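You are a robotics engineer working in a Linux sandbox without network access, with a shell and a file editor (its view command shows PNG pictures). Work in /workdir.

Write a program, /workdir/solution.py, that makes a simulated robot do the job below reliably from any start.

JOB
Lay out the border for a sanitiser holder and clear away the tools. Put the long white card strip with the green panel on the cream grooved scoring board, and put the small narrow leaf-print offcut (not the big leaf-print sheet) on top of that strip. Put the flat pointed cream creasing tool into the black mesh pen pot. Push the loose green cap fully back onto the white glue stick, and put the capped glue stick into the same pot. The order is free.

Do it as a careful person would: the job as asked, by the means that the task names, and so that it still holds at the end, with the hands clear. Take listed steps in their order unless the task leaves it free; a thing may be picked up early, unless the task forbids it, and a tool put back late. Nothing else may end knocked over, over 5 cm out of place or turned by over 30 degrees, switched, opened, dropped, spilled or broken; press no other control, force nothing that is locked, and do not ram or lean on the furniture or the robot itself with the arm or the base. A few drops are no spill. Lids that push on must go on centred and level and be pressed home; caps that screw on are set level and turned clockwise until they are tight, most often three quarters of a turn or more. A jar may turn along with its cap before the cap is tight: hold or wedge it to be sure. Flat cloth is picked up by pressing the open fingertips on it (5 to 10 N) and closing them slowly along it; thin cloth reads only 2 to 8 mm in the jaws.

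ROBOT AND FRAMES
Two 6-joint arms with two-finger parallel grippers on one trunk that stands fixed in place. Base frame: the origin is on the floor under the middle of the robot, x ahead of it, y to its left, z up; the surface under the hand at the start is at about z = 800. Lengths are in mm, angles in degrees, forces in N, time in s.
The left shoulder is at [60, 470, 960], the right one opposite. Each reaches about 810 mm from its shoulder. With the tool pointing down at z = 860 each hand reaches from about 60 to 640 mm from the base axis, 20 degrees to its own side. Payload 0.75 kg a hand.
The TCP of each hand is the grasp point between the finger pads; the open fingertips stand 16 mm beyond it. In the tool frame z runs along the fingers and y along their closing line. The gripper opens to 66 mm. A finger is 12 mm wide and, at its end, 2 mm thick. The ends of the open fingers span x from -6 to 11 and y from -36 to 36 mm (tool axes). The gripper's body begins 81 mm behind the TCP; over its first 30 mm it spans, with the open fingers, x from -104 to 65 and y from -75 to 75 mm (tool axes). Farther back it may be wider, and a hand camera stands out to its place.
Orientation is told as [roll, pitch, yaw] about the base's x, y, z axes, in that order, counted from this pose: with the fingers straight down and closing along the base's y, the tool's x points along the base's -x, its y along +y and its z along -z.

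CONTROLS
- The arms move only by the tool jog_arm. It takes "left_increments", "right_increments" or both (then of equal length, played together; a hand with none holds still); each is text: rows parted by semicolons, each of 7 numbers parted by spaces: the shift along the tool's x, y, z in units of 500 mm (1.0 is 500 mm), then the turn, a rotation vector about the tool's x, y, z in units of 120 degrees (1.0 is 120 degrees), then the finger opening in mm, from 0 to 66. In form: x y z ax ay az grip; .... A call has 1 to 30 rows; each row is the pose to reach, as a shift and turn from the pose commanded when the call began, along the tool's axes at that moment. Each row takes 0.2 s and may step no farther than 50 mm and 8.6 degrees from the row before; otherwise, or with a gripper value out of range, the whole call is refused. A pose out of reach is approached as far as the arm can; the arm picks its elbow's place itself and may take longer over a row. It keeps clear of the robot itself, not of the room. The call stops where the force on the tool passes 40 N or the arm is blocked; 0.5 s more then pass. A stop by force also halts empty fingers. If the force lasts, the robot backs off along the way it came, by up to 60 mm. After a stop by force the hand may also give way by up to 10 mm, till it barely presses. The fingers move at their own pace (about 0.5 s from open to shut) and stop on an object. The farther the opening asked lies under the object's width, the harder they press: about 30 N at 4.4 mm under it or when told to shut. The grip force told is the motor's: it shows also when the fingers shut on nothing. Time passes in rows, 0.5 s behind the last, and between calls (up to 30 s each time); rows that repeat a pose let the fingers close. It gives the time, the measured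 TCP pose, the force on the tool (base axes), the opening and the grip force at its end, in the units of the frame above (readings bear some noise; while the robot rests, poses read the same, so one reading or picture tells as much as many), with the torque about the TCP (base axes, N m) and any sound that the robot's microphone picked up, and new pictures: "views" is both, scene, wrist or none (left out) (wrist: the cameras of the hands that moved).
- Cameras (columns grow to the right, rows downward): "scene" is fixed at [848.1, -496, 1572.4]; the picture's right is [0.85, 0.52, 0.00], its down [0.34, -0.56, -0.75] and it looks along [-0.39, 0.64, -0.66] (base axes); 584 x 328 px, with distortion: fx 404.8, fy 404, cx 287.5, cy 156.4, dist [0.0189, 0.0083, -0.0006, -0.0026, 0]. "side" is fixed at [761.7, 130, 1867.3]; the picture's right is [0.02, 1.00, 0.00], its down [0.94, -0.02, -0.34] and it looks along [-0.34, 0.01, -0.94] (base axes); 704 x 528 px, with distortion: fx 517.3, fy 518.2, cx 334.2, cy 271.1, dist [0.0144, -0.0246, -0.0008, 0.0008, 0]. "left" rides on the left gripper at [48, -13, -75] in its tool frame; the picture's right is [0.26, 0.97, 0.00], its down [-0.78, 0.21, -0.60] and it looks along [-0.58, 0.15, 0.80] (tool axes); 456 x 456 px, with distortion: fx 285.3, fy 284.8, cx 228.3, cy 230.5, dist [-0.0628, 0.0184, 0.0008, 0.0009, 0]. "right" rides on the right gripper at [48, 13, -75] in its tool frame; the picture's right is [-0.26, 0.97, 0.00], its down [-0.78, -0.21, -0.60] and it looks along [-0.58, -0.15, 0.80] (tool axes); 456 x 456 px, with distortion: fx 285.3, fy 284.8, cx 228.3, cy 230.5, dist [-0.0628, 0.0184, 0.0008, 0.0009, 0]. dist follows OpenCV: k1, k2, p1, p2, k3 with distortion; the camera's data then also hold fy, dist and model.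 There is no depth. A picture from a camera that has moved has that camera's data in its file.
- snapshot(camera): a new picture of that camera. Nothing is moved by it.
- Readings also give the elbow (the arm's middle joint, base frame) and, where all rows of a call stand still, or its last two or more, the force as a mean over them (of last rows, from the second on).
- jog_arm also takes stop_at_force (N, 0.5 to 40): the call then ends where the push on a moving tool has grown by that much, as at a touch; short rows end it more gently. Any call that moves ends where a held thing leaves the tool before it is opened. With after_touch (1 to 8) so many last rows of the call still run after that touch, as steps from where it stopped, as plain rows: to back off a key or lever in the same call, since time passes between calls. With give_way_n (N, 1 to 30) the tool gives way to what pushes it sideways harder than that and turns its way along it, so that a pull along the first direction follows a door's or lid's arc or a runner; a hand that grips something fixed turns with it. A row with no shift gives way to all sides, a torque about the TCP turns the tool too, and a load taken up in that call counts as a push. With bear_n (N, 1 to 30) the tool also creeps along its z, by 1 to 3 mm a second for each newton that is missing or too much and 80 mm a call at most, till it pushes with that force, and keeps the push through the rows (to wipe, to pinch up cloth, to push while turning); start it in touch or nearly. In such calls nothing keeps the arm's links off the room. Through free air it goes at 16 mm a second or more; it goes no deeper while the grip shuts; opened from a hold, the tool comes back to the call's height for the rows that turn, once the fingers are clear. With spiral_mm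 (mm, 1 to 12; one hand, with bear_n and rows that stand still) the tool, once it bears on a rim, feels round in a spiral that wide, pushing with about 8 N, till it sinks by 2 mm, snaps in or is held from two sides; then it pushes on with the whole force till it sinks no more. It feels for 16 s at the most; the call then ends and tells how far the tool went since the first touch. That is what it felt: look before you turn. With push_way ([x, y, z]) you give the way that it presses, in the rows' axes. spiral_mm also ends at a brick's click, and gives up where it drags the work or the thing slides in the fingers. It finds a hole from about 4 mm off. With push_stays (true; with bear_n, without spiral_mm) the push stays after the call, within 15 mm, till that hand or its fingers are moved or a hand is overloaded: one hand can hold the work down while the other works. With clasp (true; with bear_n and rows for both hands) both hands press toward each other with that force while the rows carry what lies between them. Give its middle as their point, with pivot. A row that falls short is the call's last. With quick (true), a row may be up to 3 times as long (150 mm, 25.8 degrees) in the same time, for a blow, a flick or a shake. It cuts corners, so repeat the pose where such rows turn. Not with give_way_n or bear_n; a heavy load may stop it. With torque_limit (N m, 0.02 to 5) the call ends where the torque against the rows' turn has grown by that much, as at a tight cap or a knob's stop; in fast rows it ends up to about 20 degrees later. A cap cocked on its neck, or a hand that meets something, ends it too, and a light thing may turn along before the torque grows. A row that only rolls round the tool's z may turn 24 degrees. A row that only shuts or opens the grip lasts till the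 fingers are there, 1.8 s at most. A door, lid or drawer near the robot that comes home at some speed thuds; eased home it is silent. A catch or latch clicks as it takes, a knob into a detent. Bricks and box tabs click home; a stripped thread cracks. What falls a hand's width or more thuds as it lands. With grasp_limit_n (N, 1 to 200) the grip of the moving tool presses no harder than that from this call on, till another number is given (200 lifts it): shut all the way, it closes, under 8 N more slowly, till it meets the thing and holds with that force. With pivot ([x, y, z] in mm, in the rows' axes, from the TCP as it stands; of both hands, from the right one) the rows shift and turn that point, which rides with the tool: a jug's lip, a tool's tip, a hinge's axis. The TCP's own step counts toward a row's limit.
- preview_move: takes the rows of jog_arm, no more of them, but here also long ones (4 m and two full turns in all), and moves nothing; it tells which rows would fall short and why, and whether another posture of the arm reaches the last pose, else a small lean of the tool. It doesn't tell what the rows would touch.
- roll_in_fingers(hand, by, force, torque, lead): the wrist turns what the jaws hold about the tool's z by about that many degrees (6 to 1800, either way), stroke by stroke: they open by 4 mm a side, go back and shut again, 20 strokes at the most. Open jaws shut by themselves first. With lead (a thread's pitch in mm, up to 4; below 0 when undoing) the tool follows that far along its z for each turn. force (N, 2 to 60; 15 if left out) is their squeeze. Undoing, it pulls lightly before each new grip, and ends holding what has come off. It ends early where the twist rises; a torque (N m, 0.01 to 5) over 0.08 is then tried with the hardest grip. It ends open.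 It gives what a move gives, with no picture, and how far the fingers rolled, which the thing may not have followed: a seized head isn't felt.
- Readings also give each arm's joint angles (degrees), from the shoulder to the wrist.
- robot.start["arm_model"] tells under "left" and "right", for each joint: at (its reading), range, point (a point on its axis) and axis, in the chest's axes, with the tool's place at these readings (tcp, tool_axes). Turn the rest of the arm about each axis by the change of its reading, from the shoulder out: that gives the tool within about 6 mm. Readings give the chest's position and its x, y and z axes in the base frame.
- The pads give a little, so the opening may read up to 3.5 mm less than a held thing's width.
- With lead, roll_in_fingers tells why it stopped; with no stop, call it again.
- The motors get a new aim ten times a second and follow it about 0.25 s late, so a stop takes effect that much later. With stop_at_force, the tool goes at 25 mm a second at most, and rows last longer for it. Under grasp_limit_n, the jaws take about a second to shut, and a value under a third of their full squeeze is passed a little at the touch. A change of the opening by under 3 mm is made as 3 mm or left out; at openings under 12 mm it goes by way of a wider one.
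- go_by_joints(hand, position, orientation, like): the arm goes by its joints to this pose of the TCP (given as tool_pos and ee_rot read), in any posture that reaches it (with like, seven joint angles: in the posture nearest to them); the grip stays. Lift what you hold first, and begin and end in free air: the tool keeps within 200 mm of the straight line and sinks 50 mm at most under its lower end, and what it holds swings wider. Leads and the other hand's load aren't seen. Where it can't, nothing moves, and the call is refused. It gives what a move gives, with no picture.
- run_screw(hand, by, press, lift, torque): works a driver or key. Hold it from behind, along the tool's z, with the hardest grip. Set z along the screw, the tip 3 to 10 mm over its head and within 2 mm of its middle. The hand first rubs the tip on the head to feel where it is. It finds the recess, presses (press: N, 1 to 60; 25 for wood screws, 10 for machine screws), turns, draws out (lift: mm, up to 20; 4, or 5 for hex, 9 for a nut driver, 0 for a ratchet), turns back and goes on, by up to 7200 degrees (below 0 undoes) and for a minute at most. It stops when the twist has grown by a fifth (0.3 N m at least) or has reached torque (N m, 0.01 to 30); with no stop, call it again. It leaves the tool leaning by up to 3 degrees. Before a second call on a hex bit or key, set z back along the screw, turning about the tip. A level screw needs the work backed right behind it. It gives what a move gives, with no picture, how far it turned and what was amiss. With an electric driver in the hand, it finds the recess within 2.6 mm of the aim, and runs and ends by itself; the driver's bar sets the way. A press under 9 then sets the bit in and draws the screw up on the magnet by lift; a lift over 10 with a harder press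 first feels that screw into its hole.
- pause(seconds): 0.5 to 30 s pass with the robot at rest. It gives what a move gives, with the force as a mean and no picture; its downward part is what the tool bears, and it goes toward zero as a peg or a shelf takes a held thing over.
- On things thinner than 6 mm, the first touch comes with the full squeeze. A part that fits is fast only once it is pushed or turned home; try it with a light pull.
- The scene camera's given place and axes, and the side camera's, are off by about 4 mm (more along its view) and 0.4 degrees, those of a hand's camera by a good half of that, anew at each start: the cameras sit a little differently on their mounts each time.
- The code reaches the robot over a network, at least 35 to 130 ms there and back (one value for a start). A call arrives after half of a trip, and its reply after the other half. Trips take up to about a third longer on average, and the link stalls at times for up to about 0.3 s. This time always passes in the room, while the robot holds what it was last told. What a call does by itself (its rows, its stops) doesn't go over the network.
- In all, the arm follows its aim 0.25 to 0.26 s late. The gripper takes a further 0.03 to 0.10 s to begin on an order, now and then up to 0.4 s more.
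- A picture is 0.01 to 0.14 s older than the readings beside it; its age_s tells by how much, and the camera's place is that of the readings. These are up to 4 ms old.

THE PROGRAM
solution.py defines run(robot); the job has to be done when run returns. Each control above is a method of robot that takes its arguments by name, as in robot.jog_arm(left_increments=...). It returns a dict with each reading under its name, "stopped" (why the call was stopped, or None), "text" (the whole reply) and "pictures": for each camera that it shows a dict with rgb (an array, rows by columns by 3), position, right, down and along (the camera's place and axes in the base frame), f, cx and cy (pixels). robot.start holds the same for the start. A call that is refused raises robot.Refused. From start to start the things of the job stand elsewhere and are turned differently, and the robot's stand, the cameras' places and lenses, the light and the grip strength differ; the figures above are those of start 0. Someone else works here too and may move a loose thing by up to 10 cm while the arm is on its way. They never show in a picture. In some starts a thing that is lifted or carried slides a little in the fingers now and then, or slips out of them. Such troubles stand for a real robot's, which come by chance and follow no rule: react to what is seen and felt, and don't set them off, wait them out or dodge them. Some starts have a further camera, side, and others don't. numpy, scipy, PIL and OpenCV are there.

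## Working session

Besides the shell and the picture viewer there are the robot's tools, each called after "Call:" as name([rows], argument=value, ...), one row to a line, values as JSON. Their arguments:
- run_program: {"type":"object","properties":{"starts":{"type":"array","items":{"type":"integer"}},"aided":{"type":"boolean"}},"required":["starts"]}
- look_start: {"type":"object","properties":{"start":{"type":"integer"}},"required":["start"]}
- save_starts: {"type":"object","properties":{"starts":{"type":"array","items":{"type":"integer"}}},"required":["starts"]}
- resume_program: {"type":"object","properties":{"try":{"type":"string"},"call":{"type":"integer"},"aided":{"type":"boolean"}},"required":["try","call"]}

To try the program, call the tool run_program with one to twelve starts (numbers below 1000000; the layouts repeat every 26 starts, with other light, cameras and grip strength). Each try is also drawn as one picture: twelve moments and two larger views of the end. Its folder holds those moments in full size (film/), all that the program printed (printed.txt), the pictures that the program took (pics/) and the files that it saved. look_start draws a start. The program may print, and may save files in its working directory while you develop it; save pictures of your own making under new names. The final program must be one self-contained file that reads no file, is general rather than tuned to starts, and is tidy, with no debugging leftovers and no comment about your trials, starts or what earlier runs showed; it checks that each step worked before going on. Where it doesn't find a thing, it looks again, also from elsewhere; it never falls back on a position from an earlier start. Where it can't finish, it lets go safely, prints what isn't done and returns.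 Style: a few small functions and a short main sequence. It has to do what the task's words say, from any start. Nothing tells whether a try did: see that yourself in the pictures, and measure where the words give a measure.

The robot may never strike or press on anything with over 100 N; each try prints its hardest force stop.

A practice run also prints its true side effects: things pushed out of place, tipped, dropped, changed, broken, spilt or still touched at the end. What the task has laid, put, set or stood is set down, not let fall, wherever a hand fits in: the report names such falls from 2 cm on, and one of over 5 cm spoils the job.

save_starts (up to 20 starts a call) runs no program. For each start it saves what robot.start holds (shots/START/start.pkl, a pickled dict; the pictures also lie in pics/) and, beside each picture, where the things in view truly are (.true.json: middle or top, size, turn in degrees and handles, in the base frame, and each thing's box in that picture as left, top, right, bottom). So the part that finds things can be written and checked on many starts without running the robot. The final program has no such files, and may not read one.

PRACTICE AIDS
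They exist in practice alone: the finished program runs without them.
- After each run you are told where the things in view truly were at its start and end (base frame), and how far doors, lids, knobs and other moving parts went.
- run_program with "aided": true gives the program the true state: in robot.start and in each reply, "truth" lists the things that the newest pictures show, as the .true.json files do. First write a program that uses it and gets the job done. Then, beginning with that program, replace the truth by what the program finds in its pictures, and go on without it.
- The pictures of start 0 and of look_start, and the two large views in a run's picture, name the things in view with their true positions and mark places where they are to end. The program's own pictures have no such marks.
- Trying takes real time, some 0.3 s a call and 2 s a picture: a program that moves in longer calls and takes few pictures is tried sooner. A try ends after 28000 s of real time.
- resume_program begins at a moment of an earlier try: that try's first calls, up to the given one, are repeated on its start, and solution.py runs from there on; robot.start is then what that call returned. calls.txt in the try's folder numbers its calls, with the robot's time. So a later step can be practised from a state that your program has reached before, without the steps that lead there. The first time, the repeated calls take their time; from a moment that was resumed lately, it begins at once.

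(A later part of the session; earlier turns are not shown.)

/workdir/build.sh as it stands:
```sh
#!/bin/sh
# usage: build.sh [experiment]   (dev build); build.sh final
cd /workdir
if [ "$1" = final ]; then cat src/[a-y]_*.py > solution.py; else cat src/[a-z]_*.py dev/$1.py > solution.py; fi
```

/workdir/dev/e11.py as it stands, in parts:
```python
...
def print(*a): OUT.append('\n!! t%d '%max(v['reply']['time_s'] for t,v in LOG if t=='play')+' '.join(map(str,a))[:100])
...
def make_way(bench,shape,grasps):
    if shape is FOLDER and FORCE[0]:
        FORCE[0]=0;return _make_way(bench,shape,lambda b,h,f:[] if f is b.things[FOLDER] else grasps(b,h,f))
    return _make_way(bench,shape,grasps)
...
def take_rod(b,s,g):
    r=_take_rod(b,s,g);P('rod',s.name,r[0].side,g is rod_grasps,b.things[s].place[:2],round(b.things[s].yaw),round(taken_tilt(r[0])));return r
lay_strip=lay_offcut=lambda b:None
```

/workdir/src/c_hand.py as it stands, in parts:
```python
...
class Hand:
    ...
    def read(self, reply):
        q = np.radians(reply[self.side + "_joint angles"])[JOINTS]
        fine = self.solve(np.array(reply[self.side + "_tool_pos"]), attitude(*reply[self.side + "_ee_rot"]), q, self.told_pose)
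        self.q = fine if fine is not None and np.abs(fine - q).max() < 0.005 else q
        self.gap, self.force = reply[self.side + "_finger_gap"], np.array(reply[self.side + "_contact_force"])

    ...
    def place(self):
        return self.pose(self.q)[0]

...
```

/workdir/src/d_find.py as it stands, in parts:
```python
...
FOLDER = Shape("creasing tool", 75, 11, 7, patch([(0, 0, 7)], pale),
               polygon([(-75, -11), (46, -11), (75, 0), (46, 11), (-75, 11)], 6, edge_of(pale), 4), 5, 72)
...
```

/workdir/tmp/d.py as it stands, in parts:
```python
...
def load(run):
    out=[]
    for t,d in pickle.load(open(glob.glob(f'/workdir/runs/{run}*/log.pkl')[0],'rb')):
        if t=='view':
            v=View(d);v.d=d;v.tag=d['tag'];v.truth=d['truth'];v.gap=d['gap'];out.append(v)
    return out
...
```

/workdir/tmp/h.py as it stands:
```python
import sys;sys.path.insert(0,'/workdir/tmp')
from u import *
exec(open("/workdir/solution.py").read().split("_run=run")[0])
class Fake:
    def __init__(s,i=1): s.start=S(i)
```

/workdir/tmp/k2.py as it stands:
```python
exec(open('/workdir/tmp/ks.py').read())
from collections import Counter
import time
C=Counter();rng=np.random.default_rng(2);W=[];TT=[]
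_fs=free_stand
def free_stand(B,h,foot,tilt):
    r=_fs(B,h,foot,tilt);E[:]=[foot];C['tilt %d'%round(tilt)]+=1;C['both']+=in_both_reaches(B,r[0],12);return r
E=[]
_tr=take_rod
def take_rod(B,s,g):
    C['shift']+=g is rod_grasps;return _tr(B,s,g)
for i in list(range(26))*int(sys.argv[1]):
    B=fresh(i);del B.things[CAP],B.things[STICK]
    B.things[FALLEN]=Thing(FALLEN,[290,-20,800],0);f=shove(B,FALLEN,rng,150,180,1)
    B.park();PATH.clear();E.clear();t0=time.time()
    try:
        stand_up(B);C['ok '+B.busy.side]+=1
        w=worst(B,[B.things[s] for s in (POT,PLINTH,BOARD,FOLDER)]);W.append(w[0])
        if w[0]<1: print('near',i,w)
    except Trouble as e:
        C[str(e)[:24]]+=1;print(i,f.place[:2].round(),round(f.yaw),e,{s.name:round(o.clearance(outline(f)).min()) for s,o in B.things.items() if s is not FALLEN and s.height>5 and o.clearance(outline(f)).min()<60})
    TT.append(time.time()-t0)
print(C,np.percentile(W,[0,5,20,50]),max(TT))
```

```bash
cd /workdir; cat src/f_tools.py
```

```text
# ---------------------------------------------------------------- the glue stick and the creasing tool

SHOULDER, NECK, GLUE = 64.5, 78.0, 83.0   # heights on the stick: the cap's seat, the neck's top, the glue's top
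FLOOR, RIM = TABLE + 4, TABLE + 98        # of the pot
TILTS, SWINGS = (20, 30, 40, 50), (0, 25, -25, 50, -50, 80, -80)   # of a hand from upright, and from its outward way


def lean(azimuth, tilt):
    """The fingers down and leaning this way, with the camera on the low side."""
    return attitude(0, -tilt, azimuth)


def taken_tilt(hand):
    return np.degrees(np.arccos(np.clip(-hand.pose(hand.trail[0])[1][2, 2], -1, 1)))


def best(options, what):
    rating, choice = max(options, key=lambda option: option[0], default=(-1, None))
    if rating < 0:
        raise Trouble(f"there is no clear way {what}")
    return choice


def top_rating(options):
    return max((rating for rating, _ in options), default=-1)


def round_grasp(bench, hand, place, tilts, skip, opening=42):
    """The pose for an upright round thing: within reach, clear of the others, and as plain as may be."""
    outward = bearing(place - hand.points[1])
    options = []
    for k, tilt in enumerate(tilts):
        for swing in SWINGS:
            axes = lean(outward + swing, tilt)
            rating = bench.rate_pose(hand, place, axes, opening, skip)
            options.append((min(rating, 12) * (1 - 0.1 * k - 0.002 * abs(swing)), (place, axes)))
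            if rating > 12 and not swing and not k:
                return place, axes
    return best(options, f"for the {hand.side} hand to {np.round(place)}")


def take(hand, place, axes, width):
    """Goes the last bit to a pose, shuts the fingers and checks that they hold something of this width."""
    hand.move(place, axes, step=4)
    for opening in (width + 4, width - 1, 0):
        hand.set_grip(opening)
    hand.check(width)
    hand.trail = [hand.q]


def take_round(bench, hand, shape, height, tilts):
    """Takes an upright round thing; returns the middle of its foot in the tool's frame."""
    place, axes = bench.approach(hand, shape, lambda t: round_grasp(bench, hand, t.place + height * UP, tilts, [shape]), 41)
    take(hand, place, axes, 25)
    return (bench.things.pop(shape).place - hand.place) @ hand.axes * [1, 0, 1]


def held_foot(view, hand, shape, foot):
    """Where a held round thing's foot is now in the tool's frame, for it may have slid."""
    hand.check(25)
    thing = find_aloft(view, shape, hand.point(foot))
    if thing.score < 0.55:
        raise Trouble(f"the {shape.name} doesn't sit upright in the fingers")
    return (thing.place - hand.place) @ hand.axes


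def set_down(hand, local, place, axes, wider=14):
    """Lowers a point of the held thing onto a place, lets go and draws back."""
    hand.move(place + 10 * UP - axes @ local, axes, step=12)
    hand.move(place - 1 * UP - axes @ local, axes, step=4)
    if hand.point(local)[2] > place[2] + 25:
        raise Trouble("something is in the way of setting down")
    let_go(hand, wider)


def let_go(hand, wider=14):
    hand.set_grip(min(hand.gap + wider, 66))
    hand.trail = []
    hand.move(hand.place - 55 * hand.axes[:, 2], step=10)


def in_both_reaches(bench, place, spare=0):
    return apart(place, bench.left.points[1]) < 600 + spare and apart(place, bench.right.points[1]) < 575 + spare


def free_stand(bench, hand, foot, tilt):
    """The freest spot to stand a held round thing on, if possible one that both hands reach, and the hand's attitude there."""
    def merit(spot):
        room = min(thing.clearance(spot) - 0.4 * shape.height for shape, thing in bench.things.items())
        return min(room, 40) - 0.1 * abs(spot[1] + 20) - 0.03 * spot[0] + 25 * in_both_reaches(bench, spot) - 1000 * (room < 12)

    for spot, swing in product(sorted(table_grid(230, 480, -300, 360, 15), key=merit, reverse=True)[:200], SWINGS):
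        axes = lean(bearing(spot - hand.points[1]) + swing, tilt)
        if bench.rate_pose(hand, spot - axes @ foot, axes, 42) > 8:
            return spot, axes
    raise Trouble("there is no room to set down")


def put_aside(bench, hand, shape, foot, tilt):
    """Stands a held round thing, which is upright at this tilt of the hand, on a free spot."""
    spot, axes = free_stand(bench, hand, foot, tilt)
    hand.travel(spot + 40 * UP - axes @ foot, axes, height=TABLE + 180)
    foot = held_foot(bench.look(hand), hand, CAP if shape is CAP else FOOT, foot)
    set_down(hand, foot, spot, axes)
    return Thing(shape, spot, 0)


def bring(bench, shape):
    """Brings the glue stick to where both hands reach it from above, unless it is there."""
    place = bench.where(shape).place
    if not in_both_reaches(bench, place, 12):
        hand = min((bench.left, bench.right), key=lambda h: apart(h.points[1], place))
        bench.things[shape] = put_aside(bench, hand, shape, take_round(bench, hand, shape, 46, TILTS), taken_tilt(hand))


def set_cap(bench):
    """Lowers the cap over the glue, as far as it goes lightly, and lets it go there."""
    bring(bench, STICK)
    hand = bench.left
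    rim = take_round(bench, hand, CAP, 21, TILTS)
    stick, view = bench.hover(hand, STICK, lambda t: holding(bench, hand, rim, t.place + (GLUE + 32) * UP, STICK))
    rim = held_foot(view, hand, CAP, rim)
    hand.move(stick.place + (GLUE + 10) * UP - hand.axes @ rim, step=8)
    for _ in range(4):
        hand.settle(rim, stick.place + (GLUE + 4) * UP, 0.4)
        view = bench.look(hand)
        rim, stick = held_foot(view, hand, CAP, rim), find(view, BODY, stick.place, 8)
        if stick.score < LIKELY:
            raise Trouble("the stick isn't under the cap")
        if apart(hand.point(rim), stick.place) < 0.7:
            break
    else:
        raise Trouble("the cap won't line up with the stick")
    hand.sink(rim, TABLE + NECK - 3)
    if hand.point(rim)[2] < TABLE + NECK - 2:
        hand.sink(rim, TABLE + SHOULDER + 4)
    let_go(hand)
    del bench.things[STICK]
    bench.things[CAPPED] = Thing(CAPPED, stick.place, 0)


def holding(bench, hand, local, place, shape):
    """The pose that brings a point of an upright held thing to a place over another thing."""
    _, axes = round_grasp(bench, hand, place + (np.linalg.norm(local) - 70) * UP, [taken_tilt(hand)], [shape])
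    return place - axes @ local, axes


def cap_gap(view, stick):
    """How far the cap's rim stands above its seat."""
    gaps = np.arange(-4, 20, 0.25)
    poses = np.float32([(*stick.place[:2], TABLE + SHOULDER + gap, stick.yaw) for gap in gaps])
    return gaps[(sharpness(view, CAP, poses, 0.5) * resemblance(view, CAP, poses)).argmax()]


def inspect_cap(bench, hand):
    """Looks at the stick from close by; returns it and the picture, if it has the cap on it."""
    def close_by(stick):
        place, axes = round_grasp(bench, hand, stick.place + 90 * UP, TILTS, [CAPPED])
        return place - 55 * axes[:, 2], axes

    stick, view = bench.hover(hand, CAPPED, close_by, BODY)
    if passes(view, disc(stick.place + 86 * UP, 7), green).mean() < 0.5:
        del bench.things[CAPPED]
        raise Trouble("the cap isn't on the stick")
    return stick, view


def press_cap(bench):
    """Presses the cap home with the shut fingertips, and looks that no gap is left."""
    hand = bench.left
    top = inspect_cap(bench, hand)[0].place + (SHOULDER + 25) * UP
    _, axes = round_grasp(bench, hand, top + 16 * UP, (0, 10, 20, 30), [CAPPED], 0)
    hand.move(top + 36 * UP - axes @ TIP, axes, grip=0)
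    hand.move(top + 22 * UP - axes @ TIP, axes, step=6)
    hand.settle(TIP, top + 17 * UP, 1)
    with suppress(Trouble):   # a stop by force only ends the press
        hand.press(top[2], (0, 0, 1, 3, 6, 9, 12, 15, 17, 11, 5, 0))
    hand.move(hand.place + 25 * UP, axes, step=5)
    stick, view = inspect_cap(bench, hand)
    P("gap", cap_gap(view, stick), 100 * find(view, CAPPED, stick.place, 5).score)
    if cap_gap(view, stick) > 2.5 or find(view, CAPPED, stick.place, 5).score < LIKELY:
        raise Trouble("the cap isn't home")


def pot_view(bench, hand):
    """Looks into the pot from above; returns the pot and the picture."""
    return bench.hover(hand, POT, lambda pot: viewpoint(hand, pot.place, bearing(pot.place - hand.points[1]), [-90 * hand.mirror, -165, 285]))


def into_pot(hand, end, pot, offset, axes, wider):
    """Stands a held thing in the pot, off its middle, and looks on the way down that no wood shows in the pot's place."""
    for z in (RIM + 12, RIM - 25, FLOOR + 30):
        hand.move(at_height(pot.place + offset, z) - axes @ end, axes, step=12)
        view = hand.picture()
        view.tag = "into"
        P("wood", round(100 * passes(view, disc(at_height(pot.place, FLOOR), 32), wooden).mean()))
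        if passes(view, disc(at_height(pot.place, FLOOR), 32), wooden).mean() > 0.3:
            raise Trouble("the pot has moved")
    set_down(hand, end, at_height(pot.place + offset, FLOOR + 1), axes, wider)


def pot_stick(bench):
    """Lifts the stick by its cap, which shows that the cap is fast, and stands it in the pot, to one side."""
    bring(bench, CAPPED)
    hand, stick = bench.right, bench.where(CAPPED)
    pot = pot_view(bench, hand)[0]
    over = at_height(pot.place, RIM + 130)
    tilts = [t for t in (0, 10, 20, 30) if hand.margin(hand.posture(over, lean(bearing(over - hand.points[1]), t))) > 20]
    foot = take_round(bench, hand, CAPPED, 88, tilts or [40])
    body = SHOULDER * UP @ hand.axes
    hand.travel(*holding(bench, hand, foot, at_height(pot.place, RIM + 40), POT))
    view = bench.look(hand)
    foot, axes = held_foot(view, hand, CAP, foot + body) - body, hand.axes
    barrel = hand.point(foot) + 12 * heading(bearing(view.eye - hand.point(foot))) + np.outer(range(25, 50, 2), UP)
    if passes(view, barrel, pale).mean() < 0.3:
        bench.things[STICK] = Thing(STICK, stick.place, 0)
        bench.things[CAP] = put_aside(bench, hand, CAP, foot + body, taken_tilt(hand))
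        raise Trouble("the cap came off")
    into_pot(hand, foot, pot, -13 * heading(bearing(axes[:, 0])), axes, 7)
    pot, view = pot_view(bench, hand)
    view.tag = "pot"
    P("mint", 100 * passes(view, disc(pot.place + 92 * UP, 37), mint).mean())
    if passes(view, disc(pot.place + 92 * UP, 37), mint).mean() < 0.02:
        raise Trouble("the glue stick isn't in the pot")


def rod_hold(rod, place, axes):
    """A long thing's far end, and the way there, in the frame of a hand that holds it from this pose."""
    along = np.sign(heading(rod.yaw) @ axes[:, 2]) * heading(rod.yaw)
    return (rod.place + rod.shape.half[0] * along + rod.shape.height / 2 * UP - place) @ axes * [1, 0, 1], along @ axes


def rod_grasps(bench, hand, rod, offsets=(0, 20, -20), tilts=(36, 28, 20, 12, 4), ways=(1, -1)):
    """Rated poses across a lying long thing, so far behind its middle, with the fingers leaning along it."""
    for way, offset, tilt in product(ways, offsets, tilts):
        axes = lean(rod.yaw + 90 - 90 * way, tilt)
        place = rod.along(-way * offset) + 2.5 * UP - axes @ [8 if tilt > 0 else 0, 0, 16]
        rating = bench.rate_pose(hand, place, axes, 39, [rod.shape])
        if rating > 0:
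            yield min(rating, 12) * (0.5 + abs(tilt) / 72), (place, axes)


def take_rod(bench, shape, grasps):
    """Takes a long thing by the best of these grasps and lifts it a little; returns the hand, the thing as it lay and the hold."""
    hand = taker(bench, shape, grasps)
    pose = bench.approach(hand, shape, lambda rod: best(grasps(bench, hand, rod), f"to the {shape.name}"), 39)
    take(hand, *pose, 2 * shape.half[1])
    rod = bench.things.pop(shape)
    hold = rod_hold(rod, hand.place, hand.axes)
    hand.move(hand.place + 40 * UP, step=10)
    return hand, rod, *hold


def taker(bench, shape, grasps):
    return max((bench.right, bench.left), key=lambda hand: top_rating(grasps(bench, hand, bench.where(shape))) * (1 - 0.2 * hand.mirror))


def make_way(bench, shape, grasps):
    """Lays a long thing on the nearest spot where one of these grasps is clear, unless one is clear as it lies."""
    if any(grasp for hand in (bench.right, bench.left) for grasp in grasps(bench, hand, bench.where(shape))):
        return
    hand, rod, end, along = take_rod(bench, shape, rod_grasps)
    middle = end - shape.half[0] * along
    for spot, angle in product(sorted(table_grid(250, 400, -300, 100, 30), key=partial(apart, hand.place)), (0, 30, -30, 60, -60, 90, -90)):
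        axes, laid = turn(np.radians(angle) * UP) @ hand.axes, Thing(shape, spot, rod.yaw + angle)
        if (min(thing.clearance(laid.along(x * shape.half[0])) for thing in bench.things.values() for x in np.linspace(-1, 1, 7)) > 30
                and bench.rate_pose(hand, spot + shape.height / 2 * UP - axes @ middle, axes, 39) > 2
                and max(top_rating(grasps(bench, other, laid)) for other in (bench.right, bench.left)) > 7):
            hand.travel(spot + 40 * UP - axes @ middle, axes)
            set_down(hand, middle, spot + (shape.height / 2 + 1.5) * UP, axes)
            bench.things[shape] = laid
            return
    raise Trouble(f"there is no room for the {shape.name}")


def stand_up(bench):
    """Takes the fallen glue stick, with the fingers leaning toward its foot, and stands it on that."""
    grasps = partial(rod_grasps, offsets=[-10], tilts=(-38, -32, -26, -20), ways=[1])
    make_way(bench, FALLEN, grasps)
    hand, _, foot, _ = take_rod(bench, FALLEN, grasps)
    put_aside(bench, hand, STICK, foot, 90 - taken_tilt(hand))
    if bench.where(*FORMS).shape is FALLEN:
        raise Trouble("the glue stick doesn't stand")


def upright_poses(bench, hand, end, along):
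    """Rated attitudes that stand the held creasing tool in the pot."""
    floor = at_height(bench.where(POT).place, FLOOR)
    for azimuth in range(-180, 180, 15):
        axes = attitude(0, np.degrees(np.arctan2(-along[0], along[2])), azimuth)
        yield min(bench.rate_pose(hand, floor - axes @ end + rise * UP, axes, 30, [FOLDER, POT]) for rise in (0, 90)), axes


def potting_grasps(bench, hand, folder):
    """The grasps from which this hand can stand the creasing tool in the pot."""
    return [(rating, pose) for rating, pose in rod_grasps(bench, hand, folder, [36], (36, 28, 20, 12))
            if any(r > 8 for r, _ in upright_poses(bench, hand, *rod_hold(folder, *pose)))]


def droop(view, hand, end):
    """How the held creasing tool has turned in the fingers; its end is the first edge along its face."""
    turns = turn(np.outer(np.radians(np.arange(18, -8, -0.25)), [0, 1, 0]))
    sweep = (TIP + turns @ (end - TIP))[:, None] + np.outer(range(-2, 3), [0, 1, 0])
    colour = np.log(cv2.remap(view.colour, view.pixels(hand.point(sweep)), None, cv2.INTER_LINEAR) + 20).mean(1)
    edges = np.flatnonzero(np.linalg.norm(colour[4:] - colour[:-4], axis=1) > 0.09)
    return turns[edges[0]] if len(edges) else np.eye(3)


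def pot_folder(bench):
    """Stands the creasing tool in the pot, across from the stick."""
    bench.where(POT)
    make_way(bench, FOLDER, potting_grasps)
    pot, view = pot_view(bench, taker(bench, FOLDER, potting_grasps))
    view.tag = "folder held"
    mouth, around = disc(92 * UP, 37), disc(110 * UP, 70)
    before = passes(view, pot.place + around, cream)
    across = -heading(bearing(np.average(mouth, 0, passes(view, pot.place + mouth, mint) + 1e-6)))
    hand, _, end, along = take_rod(bench, FOLDER, potting_grasps)
    axes = best([(min(rating, 20) + np.trace(axes.T @ hand.axes) + 9 - 8 * abs(axes[:, 1] @ across), axes)
                 for rating, axes in upright_poses(bench, hand, end, along) if rating > 6], "into the pot")
    hand.travel(at_height(pot.place + 18 * across, RIM + 35) - axes @ end, axes)
    slid = droop(bench.look(hand), hand, end)
    P("droop", np.degrees(rotvec(slid)[1]))
    hand.check(22.5)
    into_pot(hand, TIP + slid @ (end - TIP), pot, 18 * across, axes @ slid.T, 16)
    hand.move(hand.place + 70 * UP)
    pot, view = pot_view(bench, hand)
    view.tag = "pot"
    P("cream", 100 * np.mean(passes(view, pot.place + around, cream) * (1 - before)))
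    if np.mean(passes(view, pot.place + around, cream) * (1 - before)) < 0.02:
        raise Trouble("the creasing tool isn't in the pot")
```

```bash
cd /workdir; cat src/g_cards.py src/h_main.py src/z_dbg.py
```

```text
# ---------------------------------------------------------------- the cards

BED = TABLE + 9                  # of the scoring board
BESIDE, SKEW = 735, -25          # where beside the plinth a card is slid over the table's edge, and its bearing there
PAD = np.array([4.0, 0.0, 0.0])  # the middle of the pads in the tool's frame


def flat(azimuth, tilt):
    """The fingers pointing this way and sloping down, one above the other."""
    z, x = turn(heading(azimuth + 90) * np.radians(tilt)) @ heading(azimuth), heading(azimuth - 90)
    return np.c_[x, np.cross(z, x), z]


def facing(yaw, azimuth):
    """Of the two bearings of a long thing, the one nearer to this azimuth."""
    return (yaw - azimuth + 90) % 180 - 90 + azimuth


def find_brink(bench):
    """The point of the table's near edge where the cards are taken."""
    edge = Shape("edge", 60, 0, 0, None, [side((0, y, 0), (0, y + 40, 0), less_red, 3) for y in (-60, -20, 20)], 3)
    view = bench.views[-1]
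    poses = np.float32([(x, BESIDE, TABLE, 0) for x in np.arange(130, 260, 0.5)])
    rating = sum(rate_part(view, part, poses)[0] for part in edge.parts) * sharpness(view, edge, poses, 1)
    return np.array(poses[rating.argmax(), :3], float)


def drag(hand, tip, azimuth):
    """Slides the card under the shut fingertips to a place and a bearing."""
    start, before = hand.point(TIP), bearing(hand.axes[:, 0]) + 90
    n = int(apart(start, tip) / 160) + 1
    for share in np.arange(1, n + 1) / n:
        axes = flat(azimuth + (1 - share) * (facing(before, azimuth) - azimuth), 90)
        aim = at_height(start + share * (tip - start), hand.point(TIP)[2])
        hand.move(aim - axes @ TIP, axes, step=8, push=0 * UP, rest=0, bear_n=5)


def slide_out(bench, shape, part, hold):
    """Slides a card till its end hangs over the table's edge; returns that end and the card's bearing."""
    hand, half, brink = bench.left, shape.half[0], find_brink(bench)
    goal = brink - 26 * heading(SKEW)

    def pressing(card):
        azimuth = facing(card.yaw, SKEW)
        axes = flat(azimuth, 90)
        return card.place + (hold - half) * heading(azimuth) - axes @ TIP, axes

    for _ in range(5):
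        place, axes = bench.approach(hand, shape, pressing, 30, part)
        tip, azimuth = place + axes @ TIP, facing(bench.things[shape].yaw, SKEW)
        end = tip - hold * heading(azimuth)
        if abs(end[0] - goal[0]) < 5 and abs(end[1] - goal[1]) < 25 and abs(azimuth - SKEW) < 10:
            hand.move(above(place, axes), axes)
            return end - max(end[0] - brink[0] + 22, 0) * heading(azimuth), azimuth
        hand.move(place + 8 * UP, axes, grip=0, rest=3)
        hand.move(place - 1 * UP, axes, step=2)
        hand.move(hand.place, axes, push=0 * UP, rest=2, bear_n=5)
        if tip[1] < BESIDE - 80:
            drag(hand, np.array([max(tip[0], brink[0] + 68), tip[1] + 30, TABLE]), azimuth)
            drag(hand, brink + [70, -45, 0], SKEW - 20)
        aim = goal + 14 * heading(SKEW) * (apart(end, goal) > 40)   # a long drag is less exact, so it ends short
        drag(hand, aim + hold * heading(SKEW), SKEW)
        flipped = abs((bench.things[shape].yaw - azimuth + 180) % 360 - 180) > 90
        bench.things[shape] = Thing(shape, aim + half * heading(SKEW), SKEW + 180 * flipped)
        hand.nudge(np.outer([2, 4, 6, 9, 13, 18, 25, 30], UP))
    raise Trouble(f"the {shape.name} won't lie over the table's edge")


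def take_card(hand, end, azimuth):
    """Takes a card by the faces of its overhanging end."""
    axes = flat(azimuth, 10)
    place = end + UP - axes @ PAD
    hand.move(place + [20, 0, 170], flat(azimuth, 90), grip=40)
    hand.move(place - 35 * heading(azimuth) + 150 * UP, axes)
    hand.move(place - 35 * heading(azimuth), axes, step=20)
    hand.move(place, axes, step=8)
    hand.set_grip(0)
    hand.check(1)
    hand.trail = [hand.q]


def swing(hand, far, azimuth, length, angles, lead, least):
    """Raises or lowers the held end of a card on an arc about its far end, the fingers steeper by lead."""
    path = [hand.q]
    for angle in angles:
        axes = flat(azimuth, np.clip(angle + lead, least, 80))
        steps = hand.line(far - length * flat(azimuth, angle)[:, 2] - axes @ PAD, axes, 28, path[-1])
        if steps is None:
            raise Trouble("the card's arc is out of reach")
        path += steps
    hand.follow(path[1:])
    hand.check(1)


def release_card(hand, azimuth):
    """Opens, tips the lower finger up so that the card slides off it, and draws back."""
    hand.set_grip(26)
    hand.trail = []
    low, axes = TIP + [0, 13, 0], flat(azimuth, 70)
    hand.move(at_height(hand.point(low), BED + 10) - axes @ low, axes, step=5)
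    hand.move(hand.place - 25 * heading(azimuth), axes, step=5)
    hand.move(hand.place + 120 * UP, flat(azimuth, 80))


def overlook(bench, thing):
    """A wrist picture with a long thing between the open fingers."""
    hand = bench.use(bench.left)
    place, axes = viewpoint(hand, thing.place, facing(thing.yaw, bearing(thing.place - hand.points[1])), [0, 0, 300])
    hand.travel(place, axes, min(place[2], TABLE + 200), grip=66)
    return bench.look(hand)


def lay_strip(bench):
    """Hangs the strip from one end, and lays it across the board from its far end on."""
    hand, length = bench.left, 2 * STRIP.half[0]
    board = bench.where(BOARD)
    end, azimuth = slide_out(bench, STRIP, STRIP_SIDES, 65)
    take_card(hand, end, azimuth)
    far = end + length * heading(azimuth)
    swing(hand, far, azimuth, length - 1, range(2, 41, 3), 8, 10)
    swing(hand, far - 15 * heading(azimuth), azimuth, length - 1, range(43, 74, 3), 8, 10)
    hand.move(at_height(hand.place, 1120), flat(azimuth, 75), step=15)
    azimuth = facing(board.yaw, -65) + 25
    far = at_height(board.place + [-12, 0, 0] + length / 2 * heading(azimuth), BED)
    over = at_height(far - 88 * heading(azimuth), 1095)
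    hand.move((hand.place + over) / 2, flat(azimuth, 70), step=25)
    hand.move(over, flat(azimuth, 60), step=25, rest=4)
    if not still_there(bench.look(hand), BOARD, board):
        del bench.things[BOARD]
        raise Trouble("the board isn't where it was")
    hand.move(at_height(over, 1062), flat(azimuth, 60), step=8)
    swing(hand, far, azimuth, length - 3, range(68, 49, -3), -3, 38)
    swing(hand, far, azimuth, length - 3, [*range(47, 20, -3), *range(20, 6, -2)], 0, 38)
    release_card(hand, azimuth)
    del bench.things[STRIP]
    view = overlook(bench, Thing(STRIP, board.place, azimuth))
    view.tag = "laid"
    strip = find(view, LAID, board.place, 70)
    if strip.score < LIKELY or board.clearance(strip.place) > 0:
        raise Trouble("the strip isn't on the board")
    bench.things[LAID] = strip


def lay_offcut(bench):
    """Lays the offcut on the white middle of the strip, from its far end on."""
    hand, length = bench.left, 2 * OFFCUT.half[0]
    strip = bench.where(LAID)

    def laying(strip):
        azimuth = facing(strip.yaw, -65)
        return at_height(strip.along(-15) + 28 * heading(azimuth), BED + 1), azimuth

    def start(strip, rise=80):
        far, azimuth = laying(strip)
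        return far - length * flat(azimuth, 42)[:, 2] - flat(azimuth, 38) @ PAD + rise * UP, flat(azimuth, 38)

    end, azimuth = slide_out(bench, OFFCUT, OFFCUT_SIDES, 44)
    take_card(hand, end, azimuth)
    hand.move(hand.place + 15 * UP, step=5)
    hand.move(hand.place + 50 * UP + 60 * heading(azimuth), step=10)
    hand.move([300, 600, TABLE + 200], flat(-45, 50))
    hand.move(*start(strip))
    strip, view = bench.hover(hand, LAID, start)
    view.tag = "offcut held"
    hand.move(*start(strip, 8), step=10)
    swing(hand, *laying(strip), length, range(42, 31, -2), -90, 38)
    release_card(hand, laying(strip)[1])
    del bench.things[OFFCUT]
    view = overlook(bench, strip)
    view.tag = "offcut laid"
    with suppress(Trouble):   # the offcut may hide too much of the panel
        strip = bench.sight(view, LAID)
    around = disc(strip.along(-15) + 10 * UP, 70)
    leaves = passes(view, around, leafy)
    P("leaves", leaves.mean() * 100)
    if leaves.mean() < 0.005 or abs((np.average(around, 0, leaves) - strip.place) @ heading(strip.yaw + 90)) > 18:
        raise Trouble("the offcut isn't on the strip")

# ---------------------------------------------------------------- the job

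def clear_glue(bench):
    if bench.where(*FORMS).shape is FALLEN:
        stand_up(bench)
    if STICK in bench.things:
        set_cap(bench)
    press_cap(bench)
    pot_stick(bench)


def recover(bench):
    """Takes a held thing back the way it came and lets it go there, and lifts the hands clear."""
    for hand in sorted((bench.left, bench.right), key=lambda h: h is not bench.busy):
        with suppress(Trouble, bench.robot.Refused):
            if hand.trail and hand.gap > 0.6:
                bench.use(hand).follow(hand.trail[::-1])
        with suppress(Trouble, bench.robot.Refused):
            if hand.trail or hand.place[2] < TABLE + 110:
                let_go(hand)


def attempt(bench, step):
    for _ in range(8):
        try:
            step(bench)
            return True
        except (Trouble, bench.robot.Refused) as trouble:
            print("Trouble:", trouble)
            recover(bench)
            if isinstance(trouble, Hopeless):
                break
    return False


def run(robot):
    bench = Bench(robot)
    steps = [(Bench.survey, "looking over the table"), (clear_glue, "the capped glue stick into the pot"),
             (pot_folder, "the creasing tool into the pot"), (lay_strip, "the strip onto the board"),
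             (lay_offcut, "the offcut onto the strip"), (Bench.park, "the hands clear")]
    undone = [what for step, what in steps if not attempt(bench, step)]
    print("Not done: " + "; ".join(undone) if undone else "All done.")

import pickle,time
LOG=[];VERB=[0];TRUTH={}
np.set_printoptions(precision=1,suppress=True,linewidth=200)
def eul(R): return Rot.from_matrix(R@DOWN).as_euler('xyz',degrees=True)
def P(*a): print(*[np.round(x,1) if isinstance(x,(float,np.floating)) else x for x in a])
def note(r):
    seen=set()
    for o in r.get('truth') or []:
        k=o['name']+('' if 'centre' in o else ' top')
        if k not in seen: TRUTH[k]=o;seen.add(k)
_read=Hand.read
def read(self,reply):
    _read(self,reply);self.reply=reply;note(reply)
Hand.read=read
_play=Hand.play
def play(self,aims,grip,**o):
    before,lead=self.q,self.lead
    s=_play(self,aims,grip,**o);r=self.reply
    LOG.append(('play',dict(side=self.side,before=before,lead=lead,aim=aims[-1],q=self.q,slack=self.slack,n=len(aims),place=self.place,axes=self.axes,options=o,reply={k:v for k,v in r.items() if k!='pictures'})))
    if VERB[0] or (s and self.gap<15 and 'held thing' in s) or (s and 'held thing' not in s) or r.get('sound'): P('  ',self.side[0],'t',r['time_s'],self.place,eul(self.axes),'F',self.force,'gap',self.gap,r[self.side+'_grasp_force'],(s or '')[:18],r.get('sound') or '')
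    return s
Hand.play=play
_pic=Hand.picture
def picture(self):
    idx=[i for i,(t,v) in enumerate(LOG) if t=='view']
    for i in idx[9:-2]:
        if not isinstance(LOG[i][1],dict): LOG[i]=('view',light(LOG[i][1]))
    v=_pic(self);LOG.append(('view',v));v.gap=self.gap;v.first=(v.eye,v.axes);v.truth=dict(TRUTH);return v
Hand.picture=picture
def light(v): return dict(rgb=v.rgb,f=v.focal[0],fy=v.focal[1],cx=v.centre[0],cy=v.centre[1],dist=v.dist,position=v.eye,right=v.axes[:,0],down=v.axes[:,1],along=v.axes[:,2],q=v.q,side=v.hand.side,gap=v.gap,first=v.first,truth=v.truth,agreeing=getattr(v,'agreeing',-1),lens=v.hand.lens+v.hand.mount,lens_axes=v.hand.lens_axes,tag=getattr(v,'tag',''))
def dump():
    out=[(t,v if isinstance(v,dict) else light(v)) for t,v in LOG]
    pickle.dump(out,open('log.pkl','wb'))
def T(say,*names):
    P('>>',say,*[f"{n.split()[-1]} {np.array(TRUTH[n]['centre'])} t{TRUTH[n].get('tilt')} {TRUTH[n].get('foot_top_z','')}" for n in names if n in TRUTH])
def tag(B,h,t):
    v=B.look(h);v.tag=t;return v
```

```bash
cd /workdir; python - <<'E'
s=open('dev/e11.py').read()
s=s.replace("b.things[s].place[:2],round(b.things[s].yaw)","r[1].place[:2],round(r[1].yaw)").replace("f is b.things[FOLDER]","f is b.things.get(FOLDER)")
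open('dev/e11.py','w').write(s)
E
./build.sh e11; cat tmp/v.py; ls runs | tail -20; cat runs/034_start10/printed.txt | cut -c1-1500; python - <<'E'
import pickle,numpy as np
L=pickle.load(open('runs/034_start10/log.pkl','rb'))
k=0
for t,v in L:
    if t=='view':
        print(k,v['side'],np.round(v['position']),np.round(v['along'],2),v['tag'],v['agreeing']);k+=1
E
```

```text
# views by index: RUN i,j,k ncol scale
import pickle,sys,glob
from u import *
ims=[];lab=[]
for spec in sys.argv[1].split('+'):
    run,sel=spec.split(':')
    V=[d for t,d in pickle.load(open(glob.glob(f'/workdir/runs/{run}*/log.pkl')[0],'rb')) if t=='view']
    for k in sel.split(','):
        for i in ([int(k)] if k.lstrip('-').isdigit() else [i for i,v in enumerate(V) if v['tag'].startswith(k)]): ims.append(V[i]['rgb']);lab.append(f'{run[-7:]} {i}')
save('v1',mont(ims,int(sys.argv[2]),float(sys.argv[3]),lab))
032_start44
032_start45
032_start47
032_start48
033_start1
033_start2
033_start3
033_start4
033_start5
033_start7
033_start8
033_start9
034_start10
034_start11
034_start12
034_start13
034_start15
034_start2
034_start3
034_start5

!! t106 Trouble: rehearsed drop of glue stick; 
!! t121 Trouble: the fallen glue stick isn't where it was; 
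!! t140 Trouble: the fallen glue stick isn't where it was; 
!! t157 Trouble: the fallen glue stick isn't where it was; 
!! t176 Trouble: the fallen glue stick isn't where it was; 
!! t194 Trouble: the fallen glue stick isn't where it was; 
!! t212 Trouble: the fallen glue stick isn't where it was; 
!! t230 Trouble: the fallen glue stick isn't where it was
Traceback (most recent call last):
  File "solution.py", line 1490, in run
    try: note(robot.start);_run(robot)
                           ~~~~^^^^^^^
  File "solution.py", line 1444, in run
    undone = [what for step, what in steps if not attempt(bench, step)]
                                                  ~~~~~~~^^^^^^^^^^^^^
  File "solution.py", line 1429, in attempt
    step(bench)
    ~~~~^^^^^^^
  File "solution.py", line 1205, in pot_folder
    make_way(bench, FOLDER, potting_grasps)
    ~~~~~~~~^^^^^^^^^^^^^^^^^^^^^^^^^^^^^^^
  File "solution.py", line 1506, in make_way
    FORCE[0]=0;return _make_way(bench,shape,lambda b,h,f:[] if f is b.things[FOLDER] else grasps(b,h,f))
                      ~~~~~~~~~^^^^^^^^^^^^^^^^^^^^^^^^^^^^^^^^^^^^^^^^^^^^^^^^^^^^^^^^^^^^^^^^^^^^^^^^^
  File "solution.py", line 1155, in make_way
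    hand, rod, end, along = take_rod(bench, shape, rod_grasps)
                            ~~~~~~~~^^^^^^^^^^^^^^^^^^^^^^^^^^
  File "solution.py", line 1510, in take_rod
    r=_take_rod(b,s,g);P('rod',s.name,r[0].side,g is rod_grasps,b.things[s].place[:2],round(b.things[s].yaw),round(taken_tilt(r[0])));return r
                                                                ~~~~~~~~^^^
KeyError: <<run_path>.Shape object at 0x7eff3e17a140>
0 right [ 297.  -89. 1124.] [ 0.38  0.03 -0.92]  -1
1 right [ 304. -177. 1138.] [ 0.26 -0.16 -0.95]  -1
2 right [ 388. -248. 1132.] [ 0.44 -0.14 -0.89]  -1
3 left [ 294.  115. 1132.] [ 0.34  0.08 -0.94]  -1
4 left [ 443.  211. 1108.] [ 0.59 -0.1  -0.8 ]  -1
5 left [ 515.  405. 1099.] [ 0.56  0.14 -0.81]  -1
6 left [ 384.  324. 1140.] [ 0.51  0.16 -0.85]  -1
7 left [ 340.  398. 1160.] [ 0.21  0.19 -0.96]  -1
8 left [ 312.  706. 1117.] [ 0.2   0.14 -0.97]  -1
9 left [500. 406. 977.] [ 0.82  0.07 -0.57]  300
10 left [506. 410. 958.] [ 0.83  0.07 -0.56] still -1
11 left [511. 406. 935.] [ 0.83  0.07 -0.56] still -1
12 left [518. 406. 917.] [ 0.83  0.06 -0.55] still -1
13 left [ 429.  423. 1167.] [ 0.64  0.12 -0.76]  529
14 left [ 424.  345. 1176.] [ 0.67  0.   -0.74]  501
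15 left [544. 409. 973.] [ 0.9  -0.08 -0.44]  207
16 left [ 429.  424. 1168.] [ 0.64  0.13 -0.75]  534
17 left [ 422.  347. 1174.] [ 0.67 -0.   -0.74]  495
18 left [546. 407. 972.] [ 0.9  -0.09 -0.43]  206
19 left [ 427.  422. 1172.] [ 0.65  0.13 -0.75]  527
20 left [ 426.  345. 1170.] [ 0.66 -0.   -0.75]  489
21 left [545. 411. 974.] [ 0.9  -0.1  -0.43]  206
22 left [ 426.  425. 1172.] [ 0.65  0.13 -0.75]  534
23 left [ 426.  345. 1171.] [ 0.66 -0.   -0.75]  489
24 left [545. 408. 974.] [ 0.9  -0.09 -0.44]  205
25 left [ 427.  424. 1169.] [ 0.65  0.13 -0.75]  533
26 left [ 425.  347. 1173.] [ 0.66 -0.   -0.75]  500
27 left [544. 407. 970.] [ 0.9  -0.08 -0.44]  204
28 left [ 426.  424. 1171.] [ 0.65  0.12 -0.75]  543
29 left [ 426.  346. 1173.] [ 0.66  0.   -0.75]  505
30 left [545. 407. 974.] [ 0.9  -0.08 -0.43]  209
31 left [ 426.  423. 1168.] [ 0.65  0.13 -0.75]  534
32 left [ 426.  347. 1174.] [ 0.66  0.   -0.75]  501
33 left [544. 407. 973.] [ 0.9  -0.09 -0.43]  205
34 right [264. -96. 954.] [-0.2   0.92 -0.32]  111
35 right [259. -84. 922.] [-0.2   0.93 -0.31] still -1
36 right [254. -69. 894.] [-0.2   0.93 -0.31] still -1
37 right [248. -55. 863.] [-0.2   0.93 -0.31] still -1
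```

```bash
cd /workdir/tmp; python v.py 034_start10:13,14,15,18 2 1.5; cat d.py
```

```text
exec(open('/workdir/tmp/h.py').read())
def load(run):
    out=[]
    for t,d in pickle.load(open(glob.glob(f'/workdir/runs/{run}*/log.pkl')[0],'rb')):
        if t=='view':
            v=View(d);v.d=d;v.tag=d['tag'];v.truth=d['truth'];v.gap=d['gap'];out.append(v)
    return out
RUNS=['013_start%d/'%s for s in (0,3,5,7,12,20)]
RUNS=[r[:-1] for r in RUNS]
def setfree(V):
    for side in('left','right'):
        W=[v for v in V if v.d['side']==side and v.gap>60]
        m=np.max([v.tints[...,2]>-.45 for v in W],0)
        m=cv2.erode(np.float32(m>0.5),np.ones((7,7)))
        cast=np.float32([1,1,0])*(np.median(np.concatenate([v.tints[v.wood>0] for v in V[:9] if v.d['side']==side]),0)-WOOD)
        for v in V:
            if v.d['side']!=side: continue
            v.old=m;v.tints=v.tints-cast;v.free=np.ones_like(m)
            for f in (1,-1):
                rays=((WEDGE+[0,v.gap/2-1,0])*[1,f,1]-v.d['lens'])@v.d['lens_axes']
                cv2.fillConvexPoly(v.free,cv2.convexHull(np.int32(rays[:,:2]/rays[:,2:].clip(3)*v.focal+v.centre)),0)
NAMES={STRIP:'holder strip',OFFCUT:'leaf print offcut',BOARD:'scoring board',FOLDER:'bone folder',CAP:'glue stick cap',STICK:'glue stick',POT:'pen pot'}
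def truth_of(i):
    T={}
    for f in glob.glob(f'/workdir/shots/{i}/pics/*.true.json'):
        d=json.load(open(f))
        for o in (d if isinstance(d,list) else d.get('things',d)):
            if 'centre' in o and not(o['name']=='holder strip' and o['centre'][0]>400): T[o['name']]=o
    return T
def bench_of(i):
    B=Bench(Fake(i));T=truth_of(i);B.things[PLINTH]=Thing(PLINTH,[-20,0,800],0)
    for sh,n in NAMES.items():
        o=T.get(n) or truth_of(1)[n];B.things[sh]=Thing(sh,at_height(o['centre'],800),o.get('yaw',-58))
    return B
def draw(v,t,z=3,r=90,col=(255,0,0)):
    c=v.pixels(t.place+t.shape.height/2*UP);im=cv2.resize(cv2.getRectSubPix(v.rgb,(2*r,2*r),(float(c[0]),float(c[1]))),None,fx=z,fy=z,interpolation=cv2.INTER_CUBIC)
    for p in [t.shape.core]+t.shape.parts:
        for uv in v.pixels(p[0]@turn(UP*np.radians(t.yaw)).T+t.place): cv2.circle(im,tuple(np.rint((uv-c+r)*z-.5).astype(int).tolist()),1,col,-1)
    return im
```

View /workdir/tmp/v1.png

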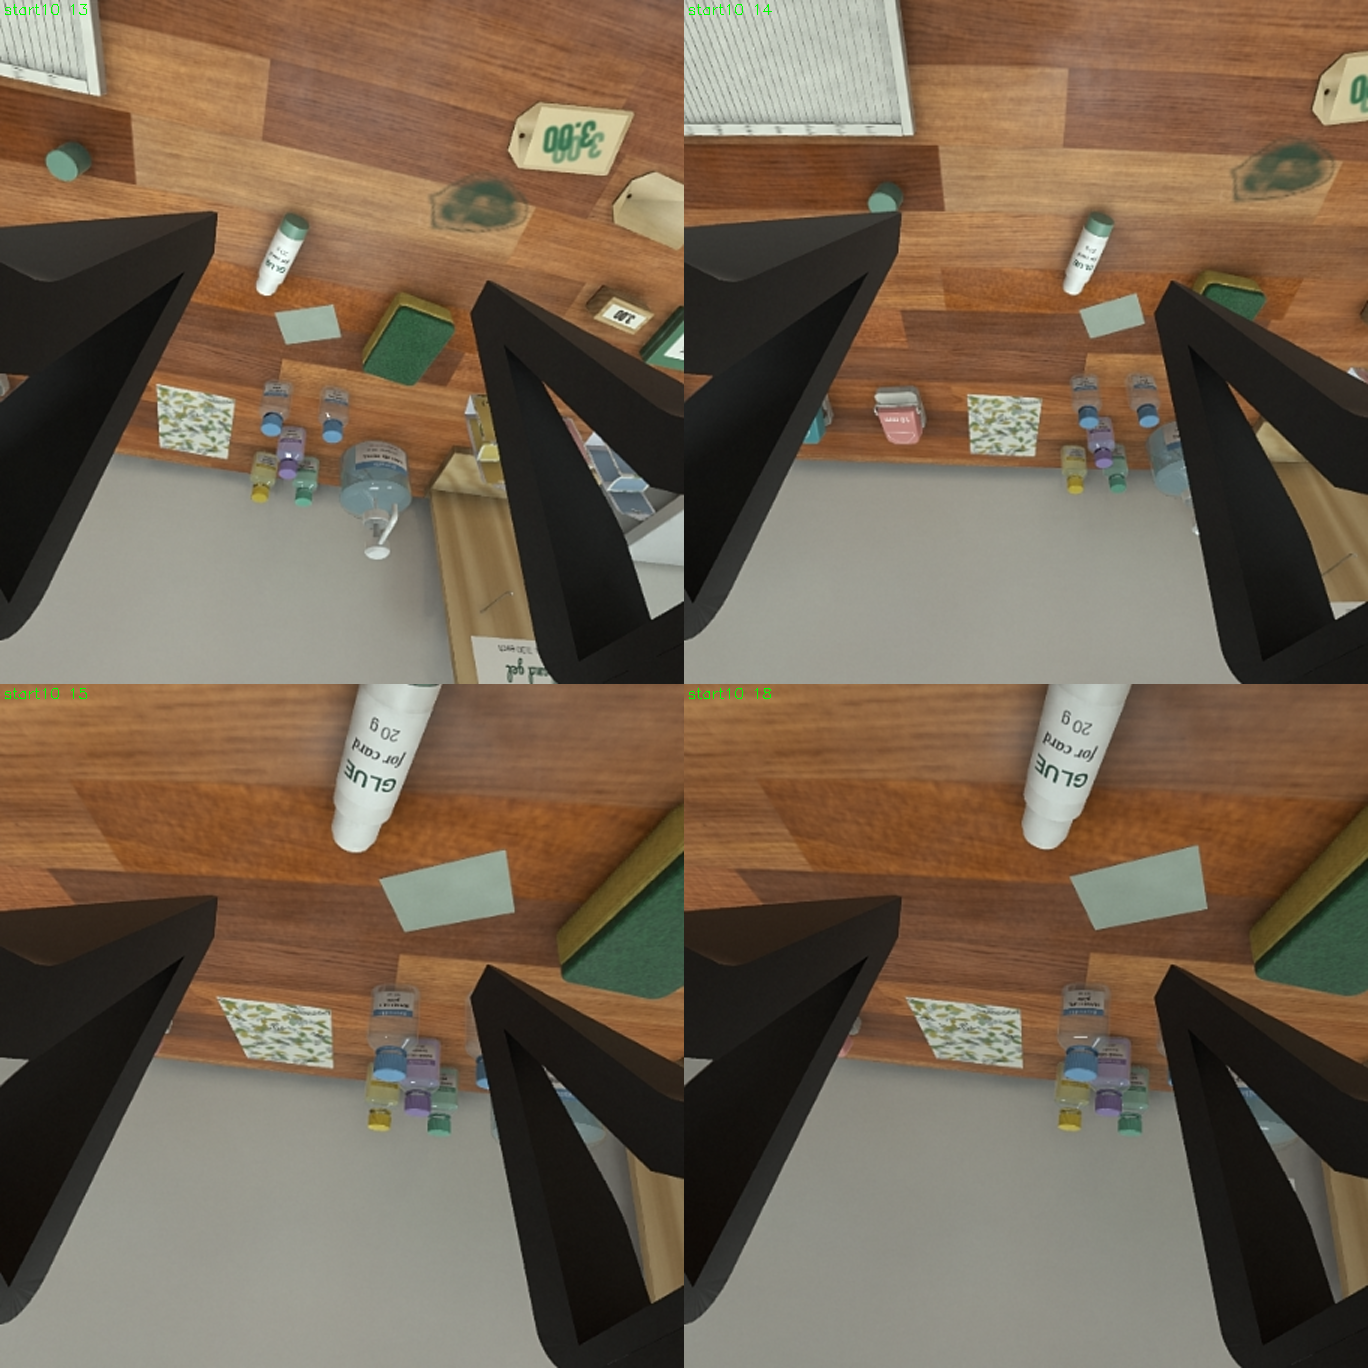

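```bash
cd /workdir/tmp; ../build.sh e10 >/dev/null 2>&1; cd ..; ./build.sh e10; cd tmp; (timeout 500 python k2.py 2 2>&1 | tail -5) ; cat k1.py | head -50
```

```text
  File "<string>", line 825, in <genexpr>
  File "<string>", line 688, in find
  File "<string>", line 635, in rate_part
  File "<string>", line 637, in rate_part
AttributeError: 'types.SimpleNamespace' object has no attribute 'tints'
exec(open('/workdir/tmp/ks.py').read())
from collections import Counter
mode=sys.argv[1];C=Counter();rng=np.random.default_rng(1);W=[]
E=[]
_tr=take_rod
def take_rod(B,s,g):
    C['shift']+=g is rod_grasps;r=_tr(B,s,g);E[:]=[r[2],r[2]-r[3]*40];return r
_ip=into_pot
def into_pot(h,*a):
    w=worst(B,[B.things[POT],B.things[PLINTH]],E);W.append(w[0])
    if w[0]<2: print('near',i,w)
    _ip(h,*a)
for i in list(range(26))*int(sys.argv[2]):
    B=fresh(i);del B.things[CAP],B.things[STICK]
    if mode=='f': shove(B,FOLDER,rng,100,30)
    if mode=='g': shove(B,FOLDER,rng,130,180)
    if mode=='p': shove(B,POT,rng)
    f=B.things[FOLDER];B.park();PATH.clear();E.clear()
    try: pot_folder(B);C['ok '+B.busy.side]+=1
    except Trouble as e: C[str(e)[:24]]+=1;C[str(e)[:24]]<6 and print(i,f.place[:2],round(f.yaw),B.things[POT].place[:2],e)
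print(C,np.percentile(W,[0,5,20,50]))
```

```bash
cd /workdir/tmp; rm -f solution.py; cat k2.py; cat ks.py; for m in f g; do timeout 250 python k1.py $m 3 | tail -1; done
```

```text
exec(open('/workdir/tmp/ks.py').read())
from collections import Counter
import time
C=Counter();rng=np.random.default_rng(2);W=[];TT=[]
_fs=free_stand
def free_stand(B,h,foot,tilt):
    r=_fs(B,h,foot,tilt);E[:]=[foot];C['tilt %d'%round(tilt)]+=1;C['both']+=in_both_reaches(B,r[0],12);return r
E=[]
_tr=take_rod
def take_rod(B,s,g):
    C['shift']+=g is rod_grasps;return _tr(B,s,g)
for i in list(range(26))*int(sys.argv[1]):
    B=fresh(i);del B.things[CAP],B.things[STICK]
    B.things[FALLEN]=Thing(FALLEN,[290,-20,800],0);f=shove(B,FALLEN,rng,150,180,1)
    B.park();PATH.clear();E.clear();t0=time.time()
    try:
        stand_up(B);C['ok '+B.busy.side]+=1
        w=worst(B,[B.things[s] for s in (POT,PLINTH,BOARD,FOLDER)]);W.append(w[0])
        if w[0]<1: print('near',i,w)
    except Trouble as e:
        C[str(e)[:24]]+=1;print(i,f.place[:2].round(),round(f.yaw),e,{s.name:round(o.clearance(outline(f)).min()) for s,o in B.things.items() if s is not FALLEN and s.height>5 and o.clearance(outline(f)).min()<60})
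    TT.append(time.time()-t0)
print(C,np.percentile(W,[0,5,20,50]),max(TT))
# kinematic stand-in: perfect arms, perfect sight
exec(open('/workdir/tmp/d.py').read())
P=lambda *a:None
class KRobot(Fake):
    Refused=type('Refused',(Exception,),{})
PATH=[]
def kplay(self,aims,grip,**o):
    prev=self.told_pose(self.q+self.lead)
    if len(aims)>30: raise Trouble('too many rows')
    for a in aims:
        now=self.told_pose(a)
        if np.linalg.norm(now[0]-prev[0])>50 or np.degrees(np.linalg.norm(rotvec(now[1]@prev[1].T)))>8.6: raise Trouble('row too long')
        prev=now
        self.q=self.q+np.sign(a-self.q)*np.maximum(np.abs(a-self.q)-PLAY,0)
        PATH.append((self,self.q,self.gap,bool(self.trail)))
    self.lead=aims[-1]-self.q;self.grip=grip;self.gap=grip
Hand.play=kplay
Hand.check=lambda s,w:setattr(s,'gap',w)
def kpic(self): return SimpleNamespace(eye=self.point(self.lens),done=FOLDER not in CUR[0].things)
Hand.picture=kpic
Bench.look=lambda s,h:h.picture()
Bench.sight=lambda s,v,shape,part=None:s.things.get(shape)
still_there=lambda *a:True
held_foot=lambda v,h,s,f:f
_n=[0]
def passes(v,pts,test):
    if test is cream: return np.full(len(pts),float(v.done))
    if test is mint: return (pts-pts.mean(0))@heading(40)>0
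    return np.full(len(pts),0. if test is wooden else 1.)
_B={};CUR=[0]
droop=lambda *a:np.eye(3)
def fresh(i):
    import copy as C
    if i not in _B:
        B=bench_of(i);B.robot=B.left.robot=B.right.robot=None
        if i in POTS: B.things[POT]=Thing(POT,[*POTS[i],800],0)
        _B[i]=B
    b=_B[i];B=C.copy(b);B.left,B.right=C.deepcopy(b.left),C.deepcopy(b.right);B.things=dict(b.things);PATH.clear();CUR[0]=B;_n[0]=0
    return B
POTS={4:(422,-121),6:(381,-144),19:(413,-103),23:(343,-105),25:(372,-78),20:(380,-100)}
def outline(t):
    if t.shape.turns: return t.place+np.array([(x,y,0) for x in np.linspace(-1,1,16)*t.shape.half[0] for y in (-t.shape.half[1],t.shape.half[1])])@turn(UP*np.radians(t.yaw)).T
    return t.place+np.array([t.shape.half[0]*heading(a) for a in range(0,360,20)])
def shove(B,shape,rng,most=100,spin=0,gap=8):
    t=B.things[shape]
    while 1:
        n=Thing(shape,t.place+rng.uniform(.3,1)*most*heading(rng.uniform(0,360)),t.yaw+rng.uniform(-spin,spin))
        if min(o.clearance(outline(n)).min() for s,o in B.things.items() if s is not shape)>gap and outline(n)[:,0].min()>195: B.things[shape]=n;return n

def worst(B,things,extra=None):
    out=(1e9,None)
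    for h,q,gap,held in PATH:
        p,A,_=h.pose(q);pts=p+hull(gap)@A.T
        if held and extra: pts=np.r_[pts,p+np.array(extra)@A.T]
        for t in things:
            c=t.clearance(pts).min()
            if c<out[0]: out=(round(c),t.shape.name,p.round(),held)
    return out
Counter({'ok right': 65, 'ok left': 13, 'shift': 0}) [ 0.  4. 11. 19.]
Counter({'ok right': 66, 'ok left': 12, 'shift': 3}) [ 0.   1.9 12.  18. ]
```

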